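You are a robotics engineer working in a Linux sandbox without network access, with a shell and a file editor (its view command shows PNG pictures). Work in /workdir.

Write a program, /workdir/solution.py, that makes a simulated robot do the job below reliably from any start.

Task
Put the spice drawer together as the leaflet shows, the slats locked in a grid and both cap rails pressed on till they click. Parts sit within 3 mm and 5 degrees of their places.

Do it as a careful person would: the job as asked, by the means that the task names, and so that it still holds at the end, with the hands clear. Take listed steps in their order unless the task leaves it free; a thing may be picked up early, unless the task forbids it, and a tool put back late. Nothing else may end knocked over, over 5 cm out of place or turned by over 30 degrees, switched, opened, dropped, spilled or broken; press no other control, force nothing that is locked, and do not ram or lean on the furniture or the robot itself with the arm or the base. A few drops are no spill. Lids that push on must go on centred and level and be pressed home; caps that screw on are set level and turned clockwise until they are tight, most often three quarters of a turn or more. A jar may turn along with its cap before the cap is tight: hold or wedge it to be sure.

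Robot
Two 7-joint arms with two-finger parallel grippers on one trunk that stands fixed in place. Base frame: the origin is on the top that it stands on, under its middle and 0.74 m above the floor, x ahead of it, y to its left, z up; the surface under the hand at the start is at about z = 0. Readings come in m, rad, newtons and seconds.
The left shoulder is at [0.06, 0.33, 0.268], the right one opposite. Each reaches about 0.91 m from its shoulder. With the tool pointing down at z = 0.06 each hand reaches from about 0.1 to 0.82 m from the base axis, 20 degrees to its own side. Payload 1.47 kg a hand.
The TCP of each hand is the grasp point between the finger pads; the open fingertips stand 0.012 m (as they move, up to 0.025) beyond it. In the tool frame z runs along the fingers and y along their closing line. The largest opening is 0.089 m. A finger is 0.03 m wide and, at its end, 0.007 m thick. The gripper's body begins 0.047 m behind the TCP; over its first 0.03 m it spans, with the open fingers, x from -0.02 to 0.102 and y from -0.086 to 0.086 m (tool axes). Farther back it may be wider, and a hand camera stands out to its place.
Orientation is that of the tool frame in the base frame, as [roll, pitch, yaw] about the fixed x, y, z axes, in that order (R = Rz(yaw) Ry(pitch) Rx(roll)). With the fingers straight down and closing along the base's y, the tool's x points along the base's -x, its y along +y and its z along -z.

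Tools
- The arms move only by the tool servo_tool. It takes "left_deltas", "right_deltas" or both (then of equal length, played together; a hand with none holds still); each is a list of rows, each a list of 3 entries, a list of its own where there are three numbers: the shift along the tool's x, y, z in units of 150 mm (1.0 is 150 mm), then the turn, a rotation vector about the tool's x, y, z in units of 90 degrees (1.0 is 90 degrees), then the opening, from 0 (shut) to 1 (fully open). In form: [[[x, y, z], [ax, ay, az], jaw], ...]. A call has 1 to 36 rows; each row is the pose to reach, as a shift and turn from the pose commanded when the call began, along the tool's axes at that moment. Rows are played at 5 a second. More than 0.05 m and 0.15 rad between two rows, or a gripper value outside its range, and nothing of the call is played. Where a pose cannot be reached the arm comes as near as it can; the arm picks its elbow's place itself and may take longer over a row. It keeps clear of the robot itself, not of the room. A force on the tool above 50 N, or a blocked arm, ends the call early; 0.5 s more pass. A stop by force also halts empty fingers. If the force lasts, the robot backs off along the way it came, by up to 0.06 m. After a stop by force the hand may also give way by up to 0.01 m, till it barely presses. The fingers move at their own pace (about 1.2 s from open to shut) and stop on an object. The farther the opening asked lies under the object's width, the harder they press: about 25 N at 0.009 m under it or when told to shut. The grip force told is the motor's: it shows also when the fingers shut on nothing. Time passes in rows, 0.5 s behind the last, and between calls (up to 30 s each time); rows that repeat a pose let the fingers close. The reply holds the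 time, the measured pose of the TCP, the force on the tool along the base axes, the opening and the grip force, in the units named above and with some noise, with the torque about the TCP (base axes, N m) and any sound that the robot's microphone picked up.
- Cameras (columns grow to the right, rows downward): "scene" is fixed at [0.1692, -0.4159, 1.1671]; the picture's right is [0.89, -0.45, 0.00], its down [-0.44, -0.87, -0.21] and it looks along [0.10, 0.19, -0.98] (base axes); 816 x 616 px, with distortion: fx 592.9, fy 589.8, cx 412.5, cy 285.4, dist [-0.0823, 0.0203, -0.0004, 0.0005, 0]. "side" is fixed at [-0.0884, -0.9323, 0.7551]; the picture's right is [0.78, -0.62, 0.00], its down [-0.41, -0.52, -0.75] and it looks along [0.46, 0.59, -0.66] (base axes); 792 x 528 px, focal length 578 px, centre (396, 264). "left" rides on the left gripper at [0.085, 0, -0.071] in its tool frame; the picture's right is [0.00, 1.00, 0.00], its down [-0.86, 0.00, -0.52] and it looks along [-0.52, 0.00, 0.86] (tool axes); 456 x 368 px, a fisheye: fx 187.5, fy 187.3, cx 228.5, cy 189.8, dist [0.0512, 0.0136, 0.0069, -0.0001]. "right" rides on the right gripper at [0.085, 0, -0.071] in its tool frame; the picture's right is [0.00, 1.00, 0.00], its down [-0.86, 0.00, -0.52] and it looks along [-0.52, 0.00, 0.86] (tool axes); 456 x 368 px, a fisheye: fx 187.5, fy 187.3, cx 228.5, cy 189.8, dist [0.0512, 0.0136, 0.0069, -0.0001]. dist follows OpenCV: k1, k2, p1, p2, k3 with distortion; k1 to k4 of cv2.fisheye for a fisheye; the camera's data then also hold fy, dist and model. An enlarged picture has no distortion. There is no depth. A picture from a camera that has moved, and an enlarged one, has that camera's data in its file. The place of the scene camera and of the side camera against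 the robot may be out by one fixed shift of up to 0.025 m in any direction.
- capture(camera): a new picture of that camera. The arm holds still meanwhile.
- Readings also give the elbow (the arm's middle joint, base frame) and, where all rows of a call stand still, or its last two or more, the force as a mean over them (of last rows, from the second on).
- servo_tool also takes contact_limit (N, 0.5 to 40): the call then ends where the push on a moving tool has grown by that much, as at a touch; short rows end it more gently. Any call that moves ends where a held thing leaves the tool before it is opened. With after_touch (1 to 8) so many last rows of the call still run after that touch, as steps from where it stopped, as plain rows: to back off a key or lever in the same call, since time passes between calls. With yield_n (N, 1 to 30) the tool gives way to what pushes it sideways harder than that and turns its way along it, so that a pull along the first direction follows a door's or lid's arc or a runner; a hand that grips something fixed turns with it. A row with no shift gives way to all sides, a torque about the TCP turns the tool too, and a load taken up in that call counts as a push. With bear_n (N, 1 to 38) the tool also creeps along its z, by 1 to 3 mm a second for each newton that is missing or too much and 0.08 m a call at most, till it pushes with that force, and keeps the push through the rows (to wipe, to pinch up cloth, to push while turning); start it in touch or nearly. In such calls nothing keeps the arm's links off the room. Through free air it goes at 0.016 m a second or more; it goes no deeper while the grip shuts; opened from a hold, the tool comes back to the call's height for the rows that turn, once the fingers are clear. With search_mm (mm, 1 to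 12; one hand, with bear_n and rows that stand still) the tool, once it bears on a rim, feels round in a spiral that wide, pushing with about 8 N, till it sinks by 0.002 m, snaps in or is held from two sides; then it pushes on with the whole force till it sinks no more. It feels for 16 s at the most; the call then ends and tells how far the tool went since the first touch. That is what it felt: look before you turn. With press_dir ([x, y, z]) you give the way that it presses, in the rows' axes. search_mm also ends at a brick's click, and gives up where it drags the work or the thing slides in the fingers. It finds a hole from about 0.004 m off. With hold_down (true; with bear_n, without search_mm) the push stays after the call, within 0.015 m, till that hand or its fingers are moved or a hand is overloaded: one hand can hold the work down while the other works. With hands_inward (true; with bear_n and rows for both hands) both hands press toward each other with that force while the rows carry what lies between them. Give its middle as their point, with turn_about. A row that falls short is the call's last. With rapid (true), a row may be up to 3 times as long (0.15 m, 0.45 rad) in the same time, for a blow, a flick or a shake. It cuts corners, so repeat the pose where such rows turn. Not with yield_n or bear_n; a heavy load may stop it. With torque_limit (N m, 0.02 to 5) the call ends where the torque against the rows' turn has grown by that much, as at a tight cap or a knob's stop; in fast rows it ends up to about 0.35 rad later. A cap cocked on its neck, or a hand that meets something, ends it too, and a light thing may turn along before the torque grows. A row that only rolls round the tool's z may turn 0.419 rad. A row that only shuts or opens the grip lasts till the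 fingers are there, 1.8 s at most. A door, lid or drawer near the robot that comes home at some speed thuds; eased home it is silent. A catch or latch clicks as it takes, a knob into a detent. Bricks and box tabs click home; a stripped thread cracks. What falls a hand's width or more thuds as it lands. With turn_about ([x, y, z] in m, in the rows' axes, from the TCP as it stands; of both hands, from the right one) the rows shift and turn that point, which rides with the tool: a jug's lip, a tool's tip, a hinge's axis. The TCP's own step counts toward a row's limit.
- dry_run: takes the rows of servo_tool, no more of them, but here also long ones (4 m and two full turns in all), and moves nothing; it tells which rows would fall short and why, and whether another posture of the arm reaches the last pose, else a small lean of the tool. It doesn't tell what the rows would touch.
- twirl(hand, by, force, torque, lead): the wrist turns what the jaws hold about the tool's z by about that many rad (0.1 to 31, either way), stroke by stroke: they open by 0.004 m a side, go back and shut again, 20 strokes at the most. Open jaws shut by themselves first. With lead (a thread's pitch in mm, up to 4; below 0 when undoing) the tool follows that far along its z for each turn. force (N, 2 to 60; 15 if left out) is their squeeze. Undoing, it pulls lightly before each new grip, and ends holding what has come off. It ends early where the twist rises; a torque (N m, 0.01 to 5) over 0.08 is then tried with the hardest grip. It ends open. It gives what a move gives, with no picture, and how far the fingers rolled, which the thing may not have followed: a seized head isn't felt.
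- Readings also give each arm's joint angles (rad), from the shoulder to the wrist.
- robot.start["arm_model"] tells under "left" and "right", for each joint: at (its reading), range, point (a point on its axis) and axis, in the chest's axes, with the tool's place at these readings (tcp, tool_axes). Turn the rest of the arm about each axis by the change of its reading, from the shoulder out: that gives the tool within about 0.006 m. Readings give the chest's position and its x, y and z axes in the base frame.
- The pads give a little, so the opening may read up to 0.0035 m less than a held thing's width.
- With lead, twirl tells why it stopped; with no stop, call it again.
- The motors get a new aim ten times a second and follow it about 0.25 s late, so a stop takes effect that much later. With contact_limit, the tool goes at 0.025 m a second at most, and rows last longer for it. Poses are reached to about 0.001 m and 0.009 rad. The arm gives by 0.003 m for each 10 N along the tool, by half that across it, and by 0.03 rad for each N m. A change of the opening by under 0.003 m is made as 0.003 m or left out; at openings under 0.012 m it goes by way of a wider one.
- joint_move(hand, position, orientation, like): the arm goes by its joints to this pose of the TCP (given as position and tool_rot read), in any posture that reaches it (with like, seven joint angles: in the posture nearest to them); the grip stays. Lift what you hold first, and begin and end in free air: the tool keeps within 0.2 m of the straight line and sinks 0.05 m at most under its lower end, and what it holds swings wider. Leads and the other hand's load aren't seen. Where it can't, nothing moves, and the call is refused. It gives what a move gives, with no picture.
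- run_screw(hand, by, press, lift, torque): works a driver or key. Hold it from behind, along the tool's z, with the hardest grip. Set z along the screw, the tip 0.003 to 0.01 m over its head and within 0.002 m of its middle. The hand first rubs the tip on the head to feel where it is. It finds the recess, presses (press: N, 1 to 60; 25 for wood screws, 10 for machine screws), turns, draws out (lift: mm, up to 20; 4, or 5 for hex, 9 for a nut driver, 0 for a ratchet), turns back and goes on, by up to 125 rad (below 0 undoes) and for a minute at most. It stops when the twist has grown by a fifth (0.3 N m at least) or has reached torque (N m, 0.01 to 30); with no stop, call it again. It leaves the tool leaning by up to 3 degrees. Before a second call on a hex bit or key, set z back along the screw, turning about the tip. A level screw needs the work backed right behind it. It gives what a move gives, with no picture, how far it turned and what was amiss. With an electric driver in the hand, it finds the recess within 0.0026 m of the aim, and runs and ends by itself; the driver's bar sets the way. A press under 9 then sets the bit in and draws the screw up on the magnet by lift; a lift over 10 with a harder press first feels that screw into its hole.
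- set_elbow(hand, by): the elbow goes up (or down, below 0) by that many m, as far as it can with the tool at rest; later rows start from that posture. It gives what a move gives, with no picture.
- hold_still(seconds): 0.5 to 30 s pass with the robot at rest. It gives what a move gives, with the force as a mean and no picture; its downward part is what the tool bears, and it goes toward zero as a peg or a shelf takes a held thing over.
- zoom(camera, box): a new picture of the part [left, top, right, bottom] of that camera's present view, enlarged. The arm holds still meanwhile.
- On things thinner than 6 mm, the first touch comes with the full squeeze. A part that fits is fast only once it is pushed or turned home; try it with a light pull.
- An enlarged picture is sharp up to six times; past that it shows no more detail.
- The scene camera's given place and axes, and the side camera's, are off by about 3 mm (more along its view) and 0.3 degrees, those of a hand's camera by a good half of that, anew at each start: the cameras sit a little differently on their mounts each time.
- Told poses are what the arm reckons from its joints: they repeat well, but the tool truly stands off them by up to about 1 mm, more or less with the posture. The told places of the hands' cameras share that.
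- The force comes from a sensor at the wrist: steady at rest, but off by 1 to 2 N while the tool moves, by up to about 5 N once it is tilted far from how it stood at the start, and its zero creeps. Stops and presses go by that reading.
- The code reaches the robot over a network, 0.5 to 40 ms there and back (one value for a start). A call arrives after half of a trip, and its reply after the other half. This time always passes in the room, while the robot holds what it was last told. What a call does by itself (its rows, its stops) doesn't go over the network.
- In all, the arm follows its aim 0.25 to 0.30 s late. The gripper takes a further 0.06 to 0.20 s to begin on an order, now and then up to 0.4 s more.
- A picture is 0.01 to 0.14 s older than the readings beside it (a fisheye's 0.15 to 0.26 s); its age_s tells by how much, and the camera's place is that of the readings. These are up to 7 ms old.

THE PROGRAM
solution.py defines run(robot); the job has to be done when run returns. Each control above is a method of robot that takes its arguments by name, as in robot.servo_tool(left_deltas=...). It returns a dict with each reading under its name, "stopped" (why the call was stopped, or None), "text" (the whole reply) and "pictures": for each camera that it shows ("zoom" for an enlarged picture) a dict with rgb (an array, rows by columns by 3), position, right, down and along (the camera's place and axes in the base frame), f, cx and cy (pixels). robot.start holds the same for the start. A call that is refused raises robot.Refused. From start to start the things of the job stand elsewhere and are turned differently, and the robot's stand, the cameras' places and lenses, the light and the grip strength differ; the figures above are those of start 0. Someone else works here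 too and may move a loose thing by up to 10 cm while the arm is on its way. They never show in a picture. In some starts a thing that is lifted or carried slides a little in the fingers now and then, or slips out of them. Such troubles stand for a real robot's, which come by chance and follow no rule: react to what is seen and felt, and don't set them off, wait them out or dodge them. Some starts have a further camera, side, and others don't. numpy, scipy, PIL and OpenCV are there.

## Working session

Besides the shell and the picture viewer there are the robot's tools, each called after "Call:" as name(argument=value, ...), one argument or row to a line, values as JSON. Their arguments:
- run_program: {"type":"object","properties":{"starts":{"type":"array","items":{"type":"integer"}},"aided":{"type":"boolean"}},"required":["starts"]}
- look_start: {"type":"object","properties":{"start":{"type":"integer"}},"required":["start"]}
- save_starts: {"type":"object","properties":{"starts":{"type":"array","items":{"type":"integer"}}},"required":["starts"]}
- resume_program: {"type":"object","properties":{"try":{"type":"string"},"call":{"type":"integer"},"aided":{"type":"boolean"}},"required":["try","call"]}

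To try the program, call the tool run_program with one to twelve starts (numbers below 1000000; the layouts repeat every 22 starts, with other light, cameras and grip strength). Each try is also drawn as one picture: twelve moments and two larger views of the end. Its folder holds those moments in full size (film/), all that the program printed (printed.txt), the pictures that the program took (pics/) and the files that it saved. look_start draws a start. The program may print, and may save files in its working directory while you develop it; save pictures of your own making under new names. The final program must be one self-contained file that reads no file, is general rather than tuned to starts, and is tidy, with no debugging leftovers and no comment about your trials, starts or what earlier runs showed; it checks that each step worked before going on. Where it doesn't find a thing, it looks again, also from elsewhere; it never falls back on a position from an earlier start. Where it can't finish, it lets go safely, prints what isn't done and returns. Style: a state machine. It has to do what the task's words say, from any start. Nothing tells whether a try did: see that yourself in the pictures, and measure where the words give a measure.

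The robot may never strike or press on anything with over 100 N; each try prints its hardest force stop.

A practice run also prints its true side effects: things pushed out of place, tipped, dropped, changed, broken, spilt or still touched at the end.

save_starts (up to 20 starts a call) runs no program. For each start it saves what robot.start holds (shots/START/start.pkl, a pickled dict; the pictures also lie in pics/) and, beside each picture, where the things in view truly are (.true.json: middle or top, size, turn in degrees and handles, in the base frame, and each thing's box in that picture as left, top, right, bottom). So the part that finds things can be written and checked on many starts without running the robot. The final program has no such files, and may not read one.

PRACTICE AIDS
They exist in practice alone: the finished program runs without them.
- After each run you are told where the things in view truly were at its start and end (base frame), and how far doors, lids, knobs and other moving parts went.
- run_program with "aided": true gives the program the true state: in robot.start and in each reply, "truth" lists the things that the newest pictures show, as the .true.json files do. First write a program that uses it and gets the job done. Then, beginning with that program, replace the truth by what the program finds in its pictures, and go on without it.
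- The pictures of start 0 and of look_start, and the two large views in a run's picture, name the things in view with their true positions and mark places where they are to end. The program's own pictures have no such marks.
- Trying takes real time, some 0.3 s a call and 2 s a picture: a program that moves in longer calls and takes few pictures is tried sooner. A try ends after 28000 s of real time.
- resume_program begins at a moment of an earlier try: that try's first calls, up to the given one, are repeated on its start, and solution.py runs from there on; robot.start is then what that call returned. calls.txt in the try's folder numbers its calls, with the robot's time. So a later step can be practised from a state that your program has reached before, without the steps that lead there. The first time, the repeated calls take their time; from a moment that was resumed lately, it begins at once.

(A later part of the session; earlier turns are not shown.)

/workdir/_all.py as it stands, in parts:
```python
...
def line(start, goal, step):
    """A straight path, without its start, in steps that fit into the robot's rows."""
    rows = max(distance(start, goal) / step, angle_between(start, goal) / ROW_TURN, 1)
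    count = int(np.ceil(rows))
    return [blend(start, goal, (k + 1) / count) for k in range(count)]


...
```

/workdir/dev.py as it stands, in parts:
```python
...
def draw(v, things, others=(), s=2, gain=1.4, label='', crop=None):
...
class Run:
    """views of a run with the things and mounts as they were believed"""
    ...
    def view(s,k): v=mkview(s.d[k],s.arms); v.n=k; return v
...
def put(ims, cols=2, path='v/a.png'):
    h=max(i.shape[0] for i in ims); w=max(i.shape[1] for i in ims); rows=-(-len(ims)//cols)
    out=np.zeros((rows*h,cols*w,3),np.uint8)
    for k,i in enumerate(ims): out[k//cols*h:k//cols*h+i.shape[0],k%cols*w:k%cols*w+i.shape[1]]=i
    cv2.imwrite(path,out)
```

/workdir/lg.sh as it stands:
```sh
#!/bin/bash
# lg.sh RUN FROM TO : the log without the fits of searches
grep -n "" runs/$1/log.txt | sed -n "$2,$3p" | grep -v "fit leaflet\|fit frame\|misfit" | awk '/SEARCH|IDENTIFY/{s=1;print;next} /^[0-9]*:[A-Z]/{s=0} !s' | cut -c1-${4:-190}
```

View /workdir/runs/049_start15/film.png

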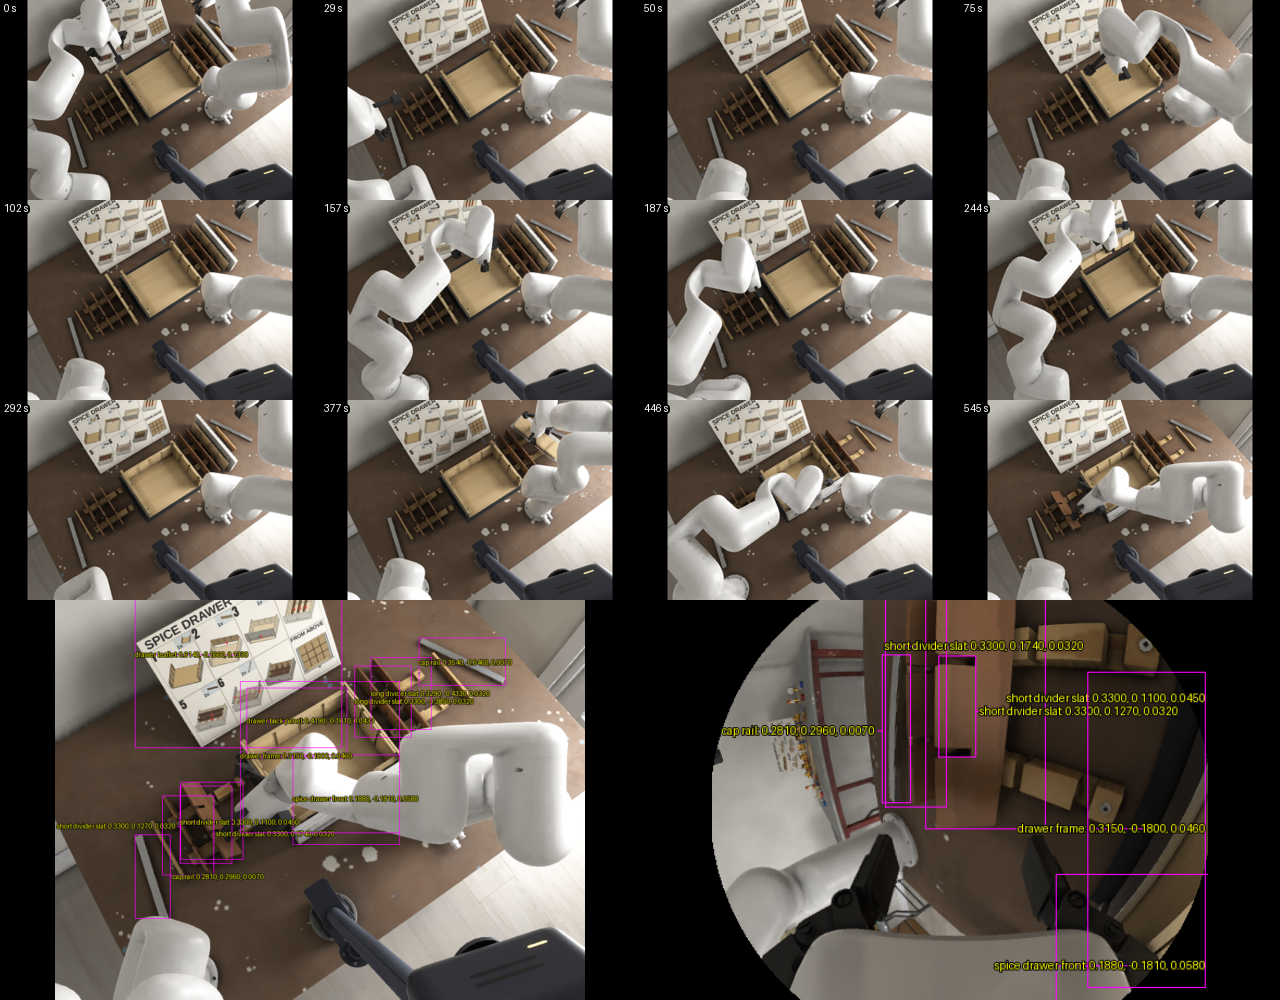

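```bash
cd /workdir && ./lg.sh 048_start16 1 252 260 | sed -n 1,200p | grep -v "fit .* v0-13\|fit frame v7-13" | head -90
```

```text
1:SURVEY [the back panel] call 0 t=0 cpu=0
4:CALIBRATE [the back panel] call 35 t=74 cpu=4
5:    mounts ['(-0.8 -0.2 5.5 | 0.13 -0.05 -0.14)', '(0.6 0.0 0.4 | 0.14 -0.00 0.11)'] (314.6 -180.3 0.0 | 0.00 0.00 -0.08)
6:IDENTIFY [the back panel] call 54 t=126 cpu=5
58:CHOOSE [the back panel] call 54 t=126 cpu=40
59:LOCATE [the back panel] call 54 t=126 cpu=40
60:    fit back panel v22-22 (326.3 24.3 6.9 | -0.08 0.01 179.79) step [ 1.4  0.8  0.4  0.  -0.1  1.2] sup 0.81 end 0.45 n 181 ev 84
61:PICK [the back panel] call 57 t=162 cpu=41
62:    grasp left q 0 along 0 open 36 w 12.0 (0.0 0.0 68.6 | 180.00 0.00 180.00)
63:ALIGN [the back panel] call 63 t=171 cpu=41
64:    FORCED DROP 6 21 (326.4 24.2 119.7 | 0.03 0.01 179.89)
65:    ! left heard: thud
66:    ** Dropped ['(347.2 -20.6 188.2 | 179.98 0.00 -20.68)', '(279.6 -560.1 329.7 | 179.97 0.00 -0.23)']
67:SEARCH [the back panel] call 65 t=176 cpu=41
89:LOCATE [the back panel] call 85 t=208 cpu=52
90:    fit back panel v30-30 (335.3 -31.0 4.9 | 50.32 -0.23 179.77) step [-0.5  0.2 -0.  -0.2 -4.5  3.1] sup 0.76 end 0.54 n 103 ev 42
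91:PICK [the back panel] call 88 t=230 cpu=58
92:    grasp left q 0 along -125 open 36 w 12.0 (-125.0 0.0 68.6 | 180.00 0.00 -0.00)
93:RESTAGE [the back panel] call 94 t=240 cpu=58
94:    ! left stopped in row 8 (left hand): the force on the tool passed its limit at 50 N (the readings are from after the stop); the commanded pose is now the measured one
95:    short left 46 (649.1 254.2 134.7 | -179.11 -0.17 -90.30) of (650.0 255.0 93.2 | -180.00 0.00 -90.12) q [2.578, -0.688, -2.25, 1.627, -0.588, 1.1, -1.091] stopped in row 8 (left hand): the force on the tool passed its limit at 50 N (the readings are from
96:    ** Blocked ['(649.1 254.2 134.7 | -179.11 -0.17 -90.30)', '(279.9 -559.8 329.7 | 179.97 0.00 -0.23)']
97:RECOVER [the back panel] call 96 t=255 cpu=63
98:    refused joint_move it found no way there; nothing moved
99:RESTAGE [the back panel] call 98 t=257 cpu=63
100:    short left 28 (649.9 256.5 102.0 | -179.22 -4.58 -94.14) of (650.0 255.0 93.2 | -180.00 0.00 -90.30) q [2.529, -0.763, -2.234, 1.656, -0.593, 1.021, -1.178] 
101:    ** Blocked ['(649.9 256.5 102.0 | -179.22 -4.58 -94.14)', '(279.9 -559.8 329.7 | 179.97 0.00 -0.23)']
102:RECOVER [the back panel] call 99 t=263 cpu=63
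103:    short left 4 (649.9 252.0 134.3 | 179.62 -0.29 -91.21) of (649.9 256.5 142.0 | -179.22 -4.58 -94.14) q [2.585, -0.719, -2.234, 1.588, -0.6, 1.143, -1.101] 
104:    refused joint_move it found no way there; nothing moved
105:RESTAGE [the back panel] call 101 t=265 cpu=63
106:LOCATE [the back panel] call 106 t=285 cpu=70
107:    fit back panel v31-31 (558.4 207.6 -0.7 | 0.02 -0.16 -45.58) step [2.  0.4 0.4 0.  0.5 3.4] sup 0.79 end 0.53 n 180 ev 79
108:PICK [the back panel] call 109 t=290 cpu=70
109:    grasp left q 0 along 0 open 36 w 12.0 (0.0 0.0 68.6 | 180.00 0.00 -0.00)
110:ALIGN [the back panel] call 115 t=299 cpu=70
111:    ! left left hand out of reach, approached as far as the arm can: row 26 (row 26: joint 1 at its end (1 is at the shoulder); short by 0.006 m and 0.035 rad)
112:    short left 45 (513.6 -20.5 367.4 | 179.97 0.23 31.51) of (398.0 -179.3 188.1 | 180.00 0.16 89.89) q [3.061, -0.85, -1.574, 1.068, -0.909, 1.892, 1.649] 
113:    ** Blocked ['(513.6 -20.5 367.4 | 179.97 0.23 31.51)', '(279.9 -559.8 329.7 | 179.97 0.00 -0.23)']
114:RECOVER [the back panel] call 116 t=305 cpu=70
115:    refused joint_move it found no way there; nothing moved
116:RESTAGE [the back panel] call 118 t=306 cpu=71
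117:LOCATE [the back panel] call 123 t=322 cpu=74
118:    dry: left hand would fall short: row 5, 6 (row 5: joint 1 at its end (1 is at the shoulder); short by 0.084 m and 0.035 rad; another posture of the arm reaches the last pose)
119:    no reach left ['(498.9 223.7 127.8 | 179.91 -0.05 76.72)', '(499.0 223.7 67.8 | 179.91 -0.05 76.72)', '(419.0 -180.6 188.6 | 180.00 0.00 89.89)', '(419.0 -180.6 76.6 | 180.00 0.00 89.89)']
120:    dry: left hand would fall short: row 5, 6 (row 5: joint 1 at its end (1 is at the shoulder); short by 0.09 m and 0.035 rad; another posture of the arm reaches the last pose)
121:    no reach left ['(497.8 218.8 127.8 | 179.91 -0.05 76.72)', '(497.9 218.8 67.8 | 179.91 -0.05 76.72)', '(419.0 -185.6 188.6 | 180.00 0.00 89.89)', '(419.0 -185.6 76.6 | 180.00 0.00 89.89)']
122:    dry: left hand would fall short: row 5, 6 (row 5: joint 1 at its end (1 is at the shoulder); short by 0.078 m and 0.035 rad; another posture of the arm reaches the last pose)
123:    no reach left ['(500.1 228.5 127.8 | 179.91 -0.05 76.72)', '(500.2 228.5 67.8 | 179.91 -0.05 76.72)', '(419.0 -175.6 188.6 | 180.00 0.00 89.89)', '(419.0 -175.6 76.6 | 180.00 0.00 89.89)']
124:    dry: left hand would fall short: row 9, 10 (row 9: joint 1 at its end (1 is at the shoulder); short by 0.083 m and 0.035 rad; another posture of the arm reaches the last pose)
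125:    no reach left ['(498.9 223.7 127.8 | -179.91 0.05 -103.28)', '(499.0 223.7 67.8 | -179.91 0.05 -103.28)', '(419.0 -180.6 188.6 | -180.00 0.00 -90.11)', '(419.0 -180.6 76.6 | -180.00 0.00 -90.11)']
126:    dry: left hand would fall short: row 5, 6 (row 5: joint 1 at its end (1 is at the shoulder); short by 0.096 m and 0.035 rad; another posture of the arm reaches the last pose)
127:    no reach left ['(496.6 213.9 127.8 | 179.91 -0.05 76.72)', '(496.7 213.9 67.8 | 179.91 -0.05 76.72)', '(419.0 -190.6 188.6 | 180.00 0.00 89.89)', '(419.0 -190.6 76.6 | 180.00 0.00 89.89)']
128:    dry: left hand would fall short: row 5, 6 (row 5: joint 1 at its end (1 is at the shoulder); short by 0.084 m and 0.035 rad; another posture of the arm reaches the last pose)
129:    no reach left ['(498.9 223.7 127.8 | 179.91 -0.05 76.72)', '(499.0 223.7 67.8 | 179.91 -0.05 76.72)', '(419.0 -180.6 188.6 | 180.00 0.00 89.89)', '(419.0 -180.6 76.6 | 180.00 0.00 89.89)']
130:    dry: left hand would fall short: row 5, 6 (row 5: joint 1 at its end (1 is at the shoulder); short by 0.071 m and 0.035 rad; another posture of the arm reaches the last pose)
131:    no reach left ['(501.2 233.4 127.8 | 179.91 -0.05 76.72)', '(501.3 233.4 67.8 | 179.91 -0.05 76.72)', '(419.0 -170.6 188.6 | 180.00 0.00 89.89)', '(419.0 -170.6 76.6 | 180.00 0.00 89.89)']
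132:    dry: left hand would fall short: row 9, 10 (row 9: joint 1 at its end (1 is at the shoulder); short by 0.09 m and 0.035 rad; another posture of the arm reaches the last pose)
133:    no reach left ['(497.8 218.8 127.8 | -179.91 0.05 -103.28)', '(497.9 218.8 67.8 | -179.91 0.05 -103.28)', '(419.0 -185.6 188.6 | -180.00 0.00 -90.11)', '(419.0 -185.6 76.6 | -180.00 0.00 -90.11)']
134:    dry: left hand would fall short: row 9, 10 (row 9: joint 1 at its end (1 is at the shoulder); short by 0.078 m and 0.035 rad; another posture of the arm reaches the last pose)
135:    no reach left ['(500.1 228.5 127.8 | -179.91 0.05 -103.28)', '(500.2 228.5 67.8 | -179.91 0.05 -103.28)', '(419.0 -175.6 188.6 | -180.00 0.00 -90.11)', '(419.0 -175.6 76.6 | -180.00 0.00 -90.11)']
136:    dry: left hand would fall short: row 5, 6 (row 5: joint 1 at its end (1 is at the shoulder); short by 0.085 m and 0.035 rad; another posture of the arm reaches the last pose)
137:    no reach left ['(498.9 223.7 134.8 | 179.91 -0.05 76.72)', '(499.0 223.7 74.8 | 179.91 -0.05 76.72)', '(419.0 -180.6 195.6 | 180.00 0.00 89.89)', '(419.0 -180.6 83.6 | 180.00 0.00 89.89)']
138:    dry: left hand would fall short: row 5, 6 (row 5: joint 1 at its end (1 is at the shoulder); short by 0.102 m and 0.035 rad; another posture of the arm reaches the last pose)
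139:    no reach left ['(495.5 209.1 127.8 | 179.91 -0.05 76.72)', '(495.6 209.1 67.8 | 179.91 -0.05 76.72)', '(419.0 -195.6 188.6 | 180.00 0.00 89.89)', '(419.0 -195.6 76.6 | 180.00 0.00 89.89)']
140:    dry: left hand would fall short: row 5, 6 (row 5: joint 1 at its end (1 is at the shoulder); short by 0.09 m and 0.035 rad; another posture of the arm reaches the last pose)
141:    no reach left ['(497.8 218.8 127.8 | 179.91 -0.05 76.72)', '(497.9 218.8 67.8 | 179.91 -0.05 76.72)', '(419.0 -185.6 188.6 | 180.00 0.00 89.89)', '(419.0 -185.6 76.6 | 180.00 0.00 89.89)']
142:    dry: left hand would fall short: row 5, 6 (row 5: joint 1 at its end (1 is at the shoulder); short by 0.078 m and 0.035 rad; another posture of the arm reaches the last pose)
143:    no reach left ['(500.1 228.5 127.8 | 179.91 -0.05 76.72)', '(500.2 228.5 67.8 | 179.91 -0.05 76.72)', '(419.0 -175.6 188.6 | 180.00 0.00 89.89)', '(419.0 -175.6 76.6 | 180.00 0.00 89.89)']
144:    dry: left hand would fall short: row 5, 6 (row 5: joint 1 at its end (1 is at the shoulder); short by 0.065 m and 0.017 rad; another posture of the arm reaches the last pose)
145:    no reach left ['(502.4 238.3 127.8 | 179.91 -0.05 76.72)', '(502.5 238.3 67.8 | 179.91 -0.05 76.72)', '(419.0 -165.6 188.6 | 180.00 0.00 89.89)', '(419.0 -165.6 76.6 | 180.00 0.00 89.89)']
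146:    dry: left hand would fall short: row 9, 10 (row 9: joint 1 at its end (1 is at the shoulder); short by 0.096 m and 0.035 rad; another posture of the arm reaches the last pose)
147:    no reach left ['(496.6 213.9 127.8 | -179.91 0.05 -103.28)', '(496.7 213.9 67.8 | -179.91 0.05 -103.28)', '(419.0 -190.6 188.6 | -180.00 0.00 -90.11)', '(419.0 -190.6 76.6 | -180.00 0.00 -90.11)']
148:    dry: left hand would fall short: row 9, 10 (row 9: joint 1 at its end (1 is at the shoulder); short by 0.083 m and 0.035 rad; another posture of the arm reaches the last pose)
149:    no reach left ['(498.9 223.7 127.8 | -179.91 0.05 -103.28)', '(499.0 223.7 67.8 | -179.91 0.05 -103.28)', '(419.0 -180.6 188.6 | -180.00 0.00 -90.11)', '(419.0 -180.6 76.6 | -180.00 0.00 -90.11)']
150:    dry: left hand would fall short: row 9, 10 (row 9: joint 1 at its end (1 is at the shoulder); short by 0.071 m and 0.035 rad; another posture of the arm reaches the last pose)
151:    no reach left ['(501.2 233.4 127.8 | -179.91 0.05 -103.28)', '(501.3 233.4 67.8 | -179.91 0.05 -103.28)', '(419.0 -170.6 188.6 | -180.00 0.00 -90.11)', '(419.0 -170.6 76.6 | -180.00 0.00 -90.11)']
152:    dry: left hand would fall short: row 5, 6 (row 5: joint 1 at its end (1 is at the shoulder); short by 0.091 m and 0.035 rad; another posture of the arm reaches the last pose)
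153:    no reach left ['(497.7 218.8 134.8 | 179.91 -0.05 76.72)', '(497.9 218.8 74.8 | 179.91 -0.05 76.72)', '(419.0 -185.6 195.6 | 180.00 0.00 89.89)', '(419.0 -185.6 83.6 | 180.00 0.00 89.89)']
154:    dry: left hand would fall short: row 5, 6 (row 5: joint 1 at its end (1 is at the shoulder); short by 0.078 m and 0.035 rad; another posture of the arm reaches the last pose)
155:    no reach left ['(500.0 228.5 134.8 | 179.91 -0.05 76.72)', '(500.1 228.5 74.8 | 179.91 -0.05 76.72)', '(419.0 -175.6 195.6 | 180.00 0.00 89.89)', '(419.0 -175.6 83.6 | 180.00 0.00 89.89)']
156:    dry: left hand would fall short: row 9, 10 (row 9: joint 1 at its end (1 is at the shoulder); short by 0.085 m and 0.035 rad; another posture of the arm reaches the last pose)
157:    no reach left ['(498.9 223.7 134.8 | -179.91 0.05 -103.28)', '(499.0 223.7 74.8 | -179.91 0.05 -103.28)', '(419.0 -180.6 195.6 | -180.00 0.00 -90.11)', '(419.0 -180.6 83.6 | -180.00 0.00 -90.11)']
158:    dry: left hand would fall short: row 5, 6 (row 5: joint 1 at its end (1 is at the shoulder); short by 0.109 m and 0.035 rad; another posture of the arm reaches the last pose)
159:    no reach left ['(494.3 204.2 127.8 | 179.91 -0.05 76.72)', '(494.4 204.2 67.8 | 179.91 -0.05 76.72)', '(418.9 -200.6 188.6 | 180.00 0.00 89.89)', '(418.9 -200.6 76.6 | 180.00 0.00 89.89)']
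160:    dry: left hand would fall short: row 5, 6 (row 5: joint 1 at its end (1 is at the shoulder); short by 0.096 m and 0.035 rad; another posture of the arm reaches the last pose)
161:    no reach left ['(496.6 213.9 127.8 | 179.91 -0.05 76.72)', '(496.7 213.9 67.8 | 179.91 -0.05 76.72)', '(419.0 -190.6 188.6 | 180.00 0.00 89.89)', '(419.0 -190.6 76.6 | 180.00 0.00 89.89)']
162:    dry: left hand would fall short: row 5, 6 (row 5: joint 1 at its end (1 is at the shoulder); short by 0.084 m and 0.035 rad; another posture of the arm reaches the last pose)
163:    no reach left ['(498.9 223.7 127.8 | 179.91 -0.05 76.72)', '(499.0 223.7 67.8 | 179.91 -0.05 76.72)', '(419.0 -180.6 188.6 | 180.00 0.00 89.89)', '(419.0 -180.6 76.6 | 180.00 0.00 89.89)']
164:    dry: left hand would fall short: row 5, 6 (row 5: joint 1 at its end (1 is at the shoulder); short by 0.071 m and 0.035 rad; another posture of the arm reaches the last pose)
```

```bash
cd /workdir && grep -n "" runs/048_start11/log.txt | sed -n '313,420p' | cut -c1-170
```

```text
313:CHOOSE [the left short slat] call 446 t=939 cpu=112
314:LOCATE [the left short slat] call 446 t=939 cpu=112
315:    fit short slat v88-88 (329.5 173.8 4.8 | 0.01 -0.12 0.06) step [-0.8 -0.1  0.1 -0.  -0.3  1.5] sup 0.82 end 0.67 n 144 ev 67
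316:PICK [the left short slat] call 449 t=946 cpu=112
317:    grasp left q 0 along 0 open 30 w 6.1 (0.0 0.0 52.8 | 180.00 0.00 -0.00)
318:ALIGN [the left short slat] call 455 t=956 cpu=112
319:    FORCED DROP 10 21 (349.8 99.5 148.1 | 0.09 -0.12 0.11)
320:    ! left heard: thud
321:    ** Dropped ['(353.5 17.7 201.5 | -179.91 -0.23 -0.34)', '(280.4 -559.5 330.2 | 179.79 0.00 -0.11)']
322:SEARCH [the left short slat] call 457 t=961 cpu=113
323:    fit frame v89-95 (316.4 -182.0 -0.0 | -0.00 -0.00 -0.62) step [-0.2 -0.6 -0.  -0.  -0.  -1.4] sup 0.66 end 0.54 n 1528 ev 466
324:    fit long slat v89-95 (330.0 -385.5 4.5 | 0.81 -0.08 -179.89) step [ 0.5 -0.3 -0.4 14.5 -2.8  2.1] sup 0.80 end 0.85 n 113 ev 50
325:    fit cap rail v89-95 (386.3 306.7 -1.8 | -2.41 0.10 146.69) step [  0.   -0.4  -2.1 -42.   -0.5  -0.7] sup 0.70 end 0.71 n 1381 ev 481
326:    fit cap rail v89-95 (326.7 -659.1 0.1 | -0.01 0.06 -21.71) step [0. 0. 0. 0. 0. 0.] sup 0.00 end 0.00 n 0 ev -0
327:    fit long slat v89-95 (328.4 -432.0 0.6 | -0.64 -0.05 -179.99) step [  2.1  -1.3  -4.3 -11.3  -2.8  -0.1] sup 0.69 end 0.78 n 201 ev 69
328:    fit short slat v89-95 (313.3 -111.5 6.4 | 5.44 0.18 -0.85) step [-3.8  1.  -1.8 95.   3.1 -2.5] sup 0.14 end 0.13 n 1381 ev -285
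329:    fit short slat v89-95 (329.3 173.2 0.9 | 0.31 -0.65 -0.12) step [-1.3 -0.8 -3.8  5.2 -9.6 -1.6] sup 0.20 end 0.26 n 1466 ev -218
330:    fit short slat v89-95 (353.8 100.6 147.0 | -0.43 0.61 -0.57) step [  4.4   1.4  -1.   -9.   12.8 -11.9] sup 0.14 end 0.12 n 1599 ev -334
331:    fit short slat v89-95 (302.4 111.9 9.8 | -91.15 -1.67 -89.91) step [ -0.7  -0.4  -2.  -77.9  -0.7   9.2] sup 0.25 end 0.17 n 1534 ev -150
332:    fit short slat v89-95 (314.1 112.2 13.0 | -86.96 -4.17 -90.02) step [  0.1  -2.4   9.5 -10.4  10.5   5.1] sup 0.31 end 0.21 n 1400 ev -59
333:    fit short slat v89-95 (367.6 112.2 13.0 | -87.07 4.15 90.13) step [ -0.5  -8.1  -8.6 -66.4   4.1   2.7] sup 0.29 end 0.26 n 1357 ev -76
334:    fit short slat v89-95 (313.9 106.1 16.7 | -89.15 0.76 -89.95) step [  0.9  -6.5   9.6 -25.9  -8.4  -0.8] sup 0.35 end 0.23 n 1386 ev -5
335:    fit short slat v89-95 (313.9 106.3 19.1 | -91.14 0.71 -89.95) step [ -0.2  -1.5   0.  -34.8  -0.1  -0.9] sup 0.33 end 0.24 n 1324 ev -23
336:    fit short slat v89-95 (367.9 106.3 17.9 | 89.94 0.69 -89.90) step [ -0.1   0.8  -0.  -16.    0.9   1.2] sup 0.37 end 0.22 n 1355 ev 30
337:    fit short slat v89-95 (305.5 106.7 24.8 | 102.82 1.95 90.75) step [  -0.1    2.7   -1.8 -129.7    7.5    0.7] sup 0.30 end 0.20 n 1544 ev -71
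338:    fit short slat v89-95 (355.5 111.5 2.8 | -78.08 1.37 90.35) step [   1.4    1.9    2.1 -111.5   -7.    -2.4] sup 0.31 end 0.25 n 1505 ev -58
339:    fit short slat v89-95 (368.0 120.0 19.7 | 98.35 8.43 -89.58) step [ -4.4  -6.   -7.2 -56.6  31.6  13. ] sup 0.32 end 0.21 n 1405 ev -48
340:SEARCH [the left short slat] call 477 t=993 cpu=122
341:    fit frame v96-102 (316.5 -181.9 -0.0 | -0.00 -0.00 -0.61) step [ 0.1  0.  -0.  -0.  -0.   0.2] sup 0.68 end 0.53 n 1195 ev 388
342:    fit long slat v96-102 (330.1 -385.2 4.5 | -0.15 0.02 -179.98) step [ 0.4 -0.2 -0.4 -2.3 -1.2  0.7] sup 0.64 end 0.88 n 14 ev 4
343:    fit cap rail v96-102 (386.5 306.8 -1.9 | -2.73 0.06 146.71) step [ -0.1  -0.5  -2.2 -47.5  -1.2  -0.4] sup 0.72 end 0.72 n 1380 ev 506
344:    fit cap rail v96-102 (326.7 -659.1 0.1 | -0.01 0.06 -21.71) step [0. 0. 0. 0. 0. 0.] sup 0.00 end 0.00 n 0 ev -0
345:    fit long slat v96-102 (330.6 -433.6 4.9 | 0.01 0.11 -179.98) step [0. 0. 0. 0. 0. 0.] sup 0.00 end 0.00 n 0 ev -0
346:    fit short slat v96-102 (316.6 -113.7 8.1 | 4.04 0.15 -0.85) step [-0.5 -0.5  0.1 70.6  2.6 -2.7] sup 0.12 end 0.06 n 1426 ev -327
347:    fit short slat v96-102 (330.3 175.9 8.4 | 3.53 -0.13 -0.05) step [-0.   0.4  3.6 61.5 -0.6 -0.4] sup 0.16 end 0.22 n 1429 ev -271
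348:    fit short slat v96-102 (353.6 98.1 150.1 | 0.35 0.29 0.23) step [ 4.  -1.5  2.   4.5  7.2  2. ] sup 0.12 end 0.11 n 1565 ev -363
349:    fit short slat v96-102 (314.0 107.7 16.2 | -87.48 -0.48 -89.94) step [ -0.3  -2.4   8.2 -36.1  -2.   -0.3] sup 0.32 end 0.17 n 1401 ev -46
350:    fit short slat v96-102 (367.8 113.0 17.0 | 91.78 -4.29 -89.92) step [  0.9   0.2  -9.2 -22.6 -34.2 -10.7] sup 0.31 end 0.20 n 1402 ev -62
351:    fit short slat v96-102 (367.3 105.9 13.2 | -84.08 -2.56 89.78) step [ -0.4  -4.2  -7.8 -37.7   2.5  -3.8] sup 0.24 end 0.19 n 1361 ev -146
352:    fit short slat v96-102 (367.4 107.0 15.4 | -81.91 5.23 90.15) step [ -1.6  -4.5  -7.6  -6.9 -11.4  -5.3] sup 0.27 end 0.22 n 1447 ev -111
353:    fit short slat v96-102 (367.6 112.7 14.0 | -87.28 4.56 90.16) step [ -0.5  -5.6  -8.  -32.    7.3  -2.9] sup 0.26 end 0.21 n 1373 ev -118
354:    fit short slat v96-102 (362.0 113.2 16.6 | 86.67 -1.30 -89.60) step [  1.6  11.1  -4.3 -62.2 -10.6  -3. ] sup 0.28 end 0.23 n 1486 ev -109
355:    fit short slat v96-102 (379.5 269.9 74.1 | -140.71 -1.52 -33.94) step [  5.1   0.7  -1.8  -3.9 -29.6   9.3] sup 0.37 end 0.21 n 1296 ev 21
356:    fit short slat v96-102 (379.7 269.8 74.0 | -140.80 -0.84 -33.65) step [  5.9   0.1   0.1  -1.5 -12.5   3.5] sup 0.37 end 0.20 n 1291 ev 27
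357:    fit short slat v96-102 (399.3 297.7 32.2 | 39.19 -0.76 -33.60) step [ 0.2 -0.   0.1 -0.2  1.6 -0.3] sup 0.34 end 0.18 n 1471 ev -17
358:    fit short slat v96-102 (380.1 279.3 63.3 | -146.91 -0.19 -33.31) step [  -2.     3.7    6.3 -104.   -10.     9.7] sup 0.42 end 0.27 n 1263 ev 90
359:    fit short slat v96-102 (387.8 274.0 63.8 | -143.13 -0.20 -33.37) step [-5.5 -1.8 -0.6 65.9  0.7  0.6] sup 0.47 end 0.32 n 1298 ev 160
360:    fit short slat v96-102 (403.5 302.4 20.7 | 36.89 -0.21 -33.36) step [-2.6  0.   0.1  0.4 -0.1  0.2] sup 0.43 end 0.21 n 1476 ev 114
361:    fit short slat v96-102 (356.0 15.6 103.5 | -174.99 -0.33 -179.44) step [-0.7 -0.3  3.9 -4.5  8.9 -2.9] sup 0.42 end 0.18 n 1330 ev 89
362:    fit short slat v96-102 (362.5 16.0 102.7 | -174.56 -0.59 -179.46) step [-3.4  0.1  0.8  7.4  4.7 -0.1] sup 0.41 end 0.22 n 1340 ev 87
363:    fit short slat v96-102 (354.9 10.8 49.1 | 5.16 -0.36 -179.45) step [ 0.9 -0.  -0.7  2.6 -0.5 -0.1] sup 0.40 end 0.17 n 1491 ev 79
364:    fit short slat v96-102 (314.0 104.9 21.6 | 98.82 -5.56 89.81) step [  2.4   3.7   7.2 -13.9  -2.7  -4.7] sup 0.24 end 0.18 n 1432 ev -153
365:    fit short slat v96-102 (398.7 295.8 31.3 | 36.91 -0.16 -33.31) step [ -2.8  -6.   -2.7 -14.5  -4.6   8.9] sup 0.40 end 0.21 n 1485 ev 72
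366:    fit short slat v96-102 (398.7 295.8 31.1 | 36.91 -0.23 -33.34) step [-3.  -0.  -0.2  0.  -1.3  0.4] sup 0.40 end 0.21 n 1487 ev 72
367:    fit short slat v96-102 (380.5 269.1 74.1 | -143.10 -0.23 -33.35) step [-0.3  0.   0.2 -0.2  0.2  0.1] sup 0.44 end 0.31 n 1310 ev 116
368:    fit short slat v96-102 (383.8 269.4 70.9 | -140.69 2.52 -31.47) step [ 2.1  1.  -2.  -7.9 24.8  6. ] sup 0.36 end 0.19 n 1312 ev 11
369:    fit short slat v96-102 (377.3 271.6 73.3 | -140.94 0.61 -32.98) step [ 3.2 -0.1 -2.6 -3.6 42.4 -0.8] sup 0.37 end 0.19 n 1332 ev 25
370:    fit short slat v96-102 (393.7 301.4 31.8 | 39.11 0.45 -33.04) step [-2.   0.1  0.4  0.8 -2.9  1. ] sup 0.35 end 0.15 n 1502 ev -7
371:      misfit [462.8  20.1]
372:LOCATE [the left short slat] call 497 t=1031 cpu=133
373:    fit short slat v103-103 (388.1 274.5 64.2 | -143.65 -0.20 -33.35) step [-0.1 -0.5  0.  -9.  -0.2 -0.3] sup 0.69 end 0.64 n 152 ev 52
374:PICK [the left short slat] call 500 t=1051 cpu=133
375:    grasp left q 2 along -70 open 30 w 30.0 (-70.0 -0.0 1.2 | -0.00 0.00 0.00)
376:SEARCH [the left short slat] call 507 t=1063 cpu=134
377:    fit frame v104-110 (316.4 -181.8 -0.0 | -0.00 0.00 -0.93) step [-0.1  0.2 -0.  -0.   0.  -5.6] sup 0.54 end 0.50 n 636 ev 122
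378:    fit long slat v104-110 (329.5 -385.3 5.7 | -0.67 0.29 179.94) step [  1.1   0.2   0.8 -11.4   3.5  -0.7] sup 0.73 end 0.90 n 56 ev 21
379:    fit cap rail v104-110 (385.7 305.4 -0.7 | 1.58 0.16 146.66) step [-0.2  0.6 -1.  27.5  0.4 -1.2] sup 0.80 end 0.83 n 1345 ev 601
380:    fit cap rail v104-110 (326.6 -658.3 -2.4 | 0.50 0.17 -21.65) step [-0.5  0.6 -2.5  8.8  1.9  0.9] sup 0.60 end 0.54 n 107 ev 26
381:    fit long slat v104-110 (328.7 -432.8 2.9 | -0.10 -0.34 -179.82) step [ 1.6 -0.7 -2.  -1.9 -7.9  2.9] sup 0.70 end 0.59 n 94 ev 33
382:    fit short slat v104-110 (318.8 -112.0 1.4 | -1.54 -0.12 -1.03) step [  1.2   3.6  -6.6 -26.9  -2.1  -0.3] sup 0.76 end 0.67 n 60 ev 25
383:    fit short slat v104-110 (318.8 -110.0 54.6 | 178.15 -0.01 -0.97) step [-0.  -0.5  0.7 -5.5 -1.9 -1.2] sup 0.85 end 0.00 n 45 ev 23
384:    fit short slat v104-110 (333.8 174.1 1.6 | -5.18 -0.38 -0.40) step [  3.4   2.7  -3.2 -90.6  -4.6  -6.7] sup 0.17 end 0.18 n 1439 ev -265
385:    fit short slat v104-110 (387.6 277.2 56.8 | -146.57 0.07 -33.25) step [ -2.1   4.2   7.1 -51.   -4.8   1.2] sup 0.37 end 0.16 n 1528 ev 26
386:    fit short slat v104-110 (391.8 274.6 56.3 | -146.72 0.03 -33.26) step [-1.   0.2  0.5 -2.5  0.7 -0.1] sup 0.35 end 0.11 n 1505 ev -3
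387:    fit short slat v104-110 (404.0 302.0 10.9 | 33.26 0.10 -33.26) step [ 0.3 -0.4 -0.7 -2.9  0.4 -0.4] sup 0.35 end 0.17 n 1670 ev 1
388:    fit short slat v104-110 (204.3 404.9 45.2 | -155.47 0.25 0.08) step [  -2.8   -2.2    2.7 -127.4   -8.4   -0.2] sup 0.33 end 0.30 n 1422 ev -27
389:    fit short slat v104-110 (200.8 405.4 44.3 | -155.81 0.32 0.11) step [-3.6  0.1  1.  -5.8 -1.4  0. ] sup 0.33 end 0.29 n 1405 ev -28
390:    fit short slat v104-110 (206.7 427.6 -5.2 | 24.03 0.34 0.12) step [ 2.7 -0.1 -1.3 -8.6  1.6 -0.1] sup 0.33 end 0.27 n 1542 ev -32
391:    fit short slat v104-110 (235.9 426.9 -2.2 | 24.90 0.44 0.12) step [ -5.1   0.1  -4.7 -94.8  -8.4   2.6] sup 0.31 end 0.24 n 1584 ev -68
392:    fit short slat v104-110 (193.5 396.3 55.9 | -148.12 -0.08 -0.03) step [-2.9 -0.8 -7.7 29.8 -9.7 -9.4] sup 0.31 end 0.32 n 1401 ev -50
393:    fit short slat v104-110 (179.1 404.6 45.8 | -155.25 -0.43 -0.15) step [  -2.4   -1.9    3.6 -123.3  -20.7   -7.3] sup 0.32 end 0.27 n 1379 ev -41
394:    fit short slat v104-110 (234.7 424.7 10.5 | 32.00 0.72 0.27) step [ -3.3   0.7   5.7  29.4 -23.6   9.4] sup 0.29 end 0.20 n 1585 ev -103
395:    fit short slat v104-110 (177.2 427.1 -3.3 | 24.59 -1.25 -0.38) step [  -2.6    0.6   -3.7 -124.3   25.8    1.9] sup 0.31 end 0.25 n 1493 ev -53
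396:    fit short slat v104-110 (256.3 405.5 44.0 | -155.75 0.03 0.05) step [  -2.2   -2.7    0.3 -127.4    0.     4.4] sup 0.33 end 0.28 n 1401 ev -35
397:    fit short slat v104-110 (266.8 427.5 -4.5 | 24.29 -0.25 -0.13) step [  -1.5    0.3   -2.2 -101.6   18.6   14.2] sup 0.31 end 0.23 n 1511 ev -61
398:    fit short slat v104-110 (145.2 405.6 43.7 | -155.84 -0.10 -0.02) step [  -1.3   -2.5    0.4 -121.2   -1.7    2.5] sup 0.34 end 0.31 n 1302 ev -17
399:    fit short slat v104-110 (184.1 405.7 43.6 | -155.96 0.18 0.08) step [-3.  -0.   0.1 -2.1 -5.2  0.6] sup 0.33 end 0.29 n 1376 ev -21
400:    fit short slat v104-110 (145.7 427.7 -5.9 | 23.80 -0.09 0.00) step [ 0.4  0.  -0.3 -6.4  0.3  0.2] sup 0.33 end 0.28 n 1396 ev -22
401:    fit short slat v104-110 (163.1 424.2 11.5 | 32.26 0.31 0.25) step [-3.9 -0.2  4.1 36.4 13.  10.3] sup 0.30 end 0.25 n 1407 ev -69
402:    fit short slat v104-110 (601.9 398.2 42.5 | -147.38 0.53 0.24) step [  3.    0.5   1.2 -14.   29.2  -6.3] sup 0.38 end 0.28 n 1307 ev 35
403:    fit short slat v104-110 (592.2 398.3 42.2 | -147.49 0.12 0.08) step [ 2.4  0.   0.4 -2.   7.5 -1.6] sup 0.38 end 0.29 n 1323 ev 45
404:    fit short slat v104-110 (592.0 427.4 -3.4 | 32.44 0.10 0.08) step [-0.  -0.  -0.1 -1.1 -0.3  0.1] sup 0.34 end 0.20 n 1426 ev -13
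405:    fit short slat v104-110 (162.4 423.6 12.9 | 32.50 0.88 0.63) step [-2.7 -0.4  0.2 34.   1.6  7.2] sup 0.30 end 0.24 n 1397 ev -71
406:SEARCH [the left short slat] call 527 t=1097 cpu=145
407:    fit frame v111-117 (316.6 -181.5 -0.0 | -0.00 0.00 -1.04) step [ 0.2  0.3 -0.  -0.   0.  -1.9] sup 0.56 end 0.59 n 399 ev 83
408:    fit long slat v111-117 (329.9 -385.2 4.4 | -0.12 -0.00 -179.98) step [ 0.6 -0.2 -0.4 -1.6 -1.6  0.6] sup 0.77 end 0.90 n 18 ev 8
409:    fit cap rail v111-117 (385.9 305.7 -0.8 | 0.07 0.19 146.70) step [-0.2  0.3 -1.1  1.3  1.1 -0.5] sup 0.77 end 0.81 n 1344 ev 563
410:    fit cap rail v111-117 (326.7 -659.1 0.1 | -0.01 0.06 -21.71) step [0. 0. 0. 0. 0. 0.] sup 0.00 end 0.00 n 0 ev -0
411:    fit long slat v111-117 (330.6 -433.6 4.9 | 0.01 0.11 -179.98) step [0. 0. 0. 0. 0. 0.] sup 0.00 end 0.00 n 0 ev -0
412:    fit short slat v111-117 (316.6 -113.1 5.2 | -0.83 0.50 -1.04) step [ -1.1   1.9  -2.8 -14.4   8.8   1.6] sup 0.31 end 0.33 n 92 ev -4
413:    fit short slat v111-117 (333.6 175.2 3.4 | -3.49 0.47 0.02) step [  3.6   3.   -1.3 -61.1  10.    1.2] sup 0.14 end 0.18 n 1451 ev -309
414:    fit short slat v111-117 (386.2 279.4 57.3 | -147.93 -0.07 -33.24) step [ -4.4   3.7   7.2 -74.8  -3.   -0.2] sup 0.35 end 0.09 n 1512 ev 3
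415:    fit short slat v111-117 (379.9 283.8 56.2 | -148.30 -0.16 -33.23) step [ 4.3  0.5  1.  -6.4  1.2 -1.1] sup 0.31 end 0.07 n 1401 ev -55
416:    fit short slat v111-117 (403.7 302.1 10.9 | 31.87 0.01 -33.25) step [ 2.1 -0.3 -0.6 -3.4  1.1 -0.8] sup 0.33 end 0.13 n 1634 ev -39
417:    fit short slat v111-117 (557.6 400.1 43.3 | -149.70 0.36 0.13) step [  2.6   0.1   2.2 -10.8  21.6  -4.6] sup 0.33 end 0.24 n 1302 ev -23
418:    fit short slat v111-117 (575.2 400.2 43.1 | -149.79 -0.05 0.02) step [ 2.9  0.   0.2 -1.6  7.2 -1.9] sup 0.33 end 0.24 n 1280 ev -19
419:    fit short slat v111-117 (576.2 427.4 -3.8 | 30.12 -0.08 0.01) step [ 1.  -0.  -0.2 -1.7 -0.5  0.1] sup 0.31 end 0.17 n 1441 ev -54
420:    fit short slat v111-117 (367.7 123.8 18.6 | 88.04 2.45 -90.11) step [  -4.9   -0.4   -7.1 -135.2   -1.7   24.7] sup 0.34 end 0.28 n 1504 ev -20
```

```bash
cd /workdir && cat > t39.py <<'EOF'
from dev import *
import sys
R=Run('runs/'+sys.argv[1])
ims=[]
for n in sys.argv[2:]:
    v=R.view(int(n)); im=draw(v,[],[],s=2,label=n,gain=1.6)
    for s in v.segments: cv2.line(im,tuple(((s[0]+0.5)*2).astype(int).tolist()),tuple(((s[1]+0.5)*2).astype(int).tolist()),(0,255,0),1,cv2.LINE_AA)
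    ims.append(im[:620])
put(ims,2)
EOF
python t39.py 048_start11 89 91 93 95
```

```text
(no output)
```

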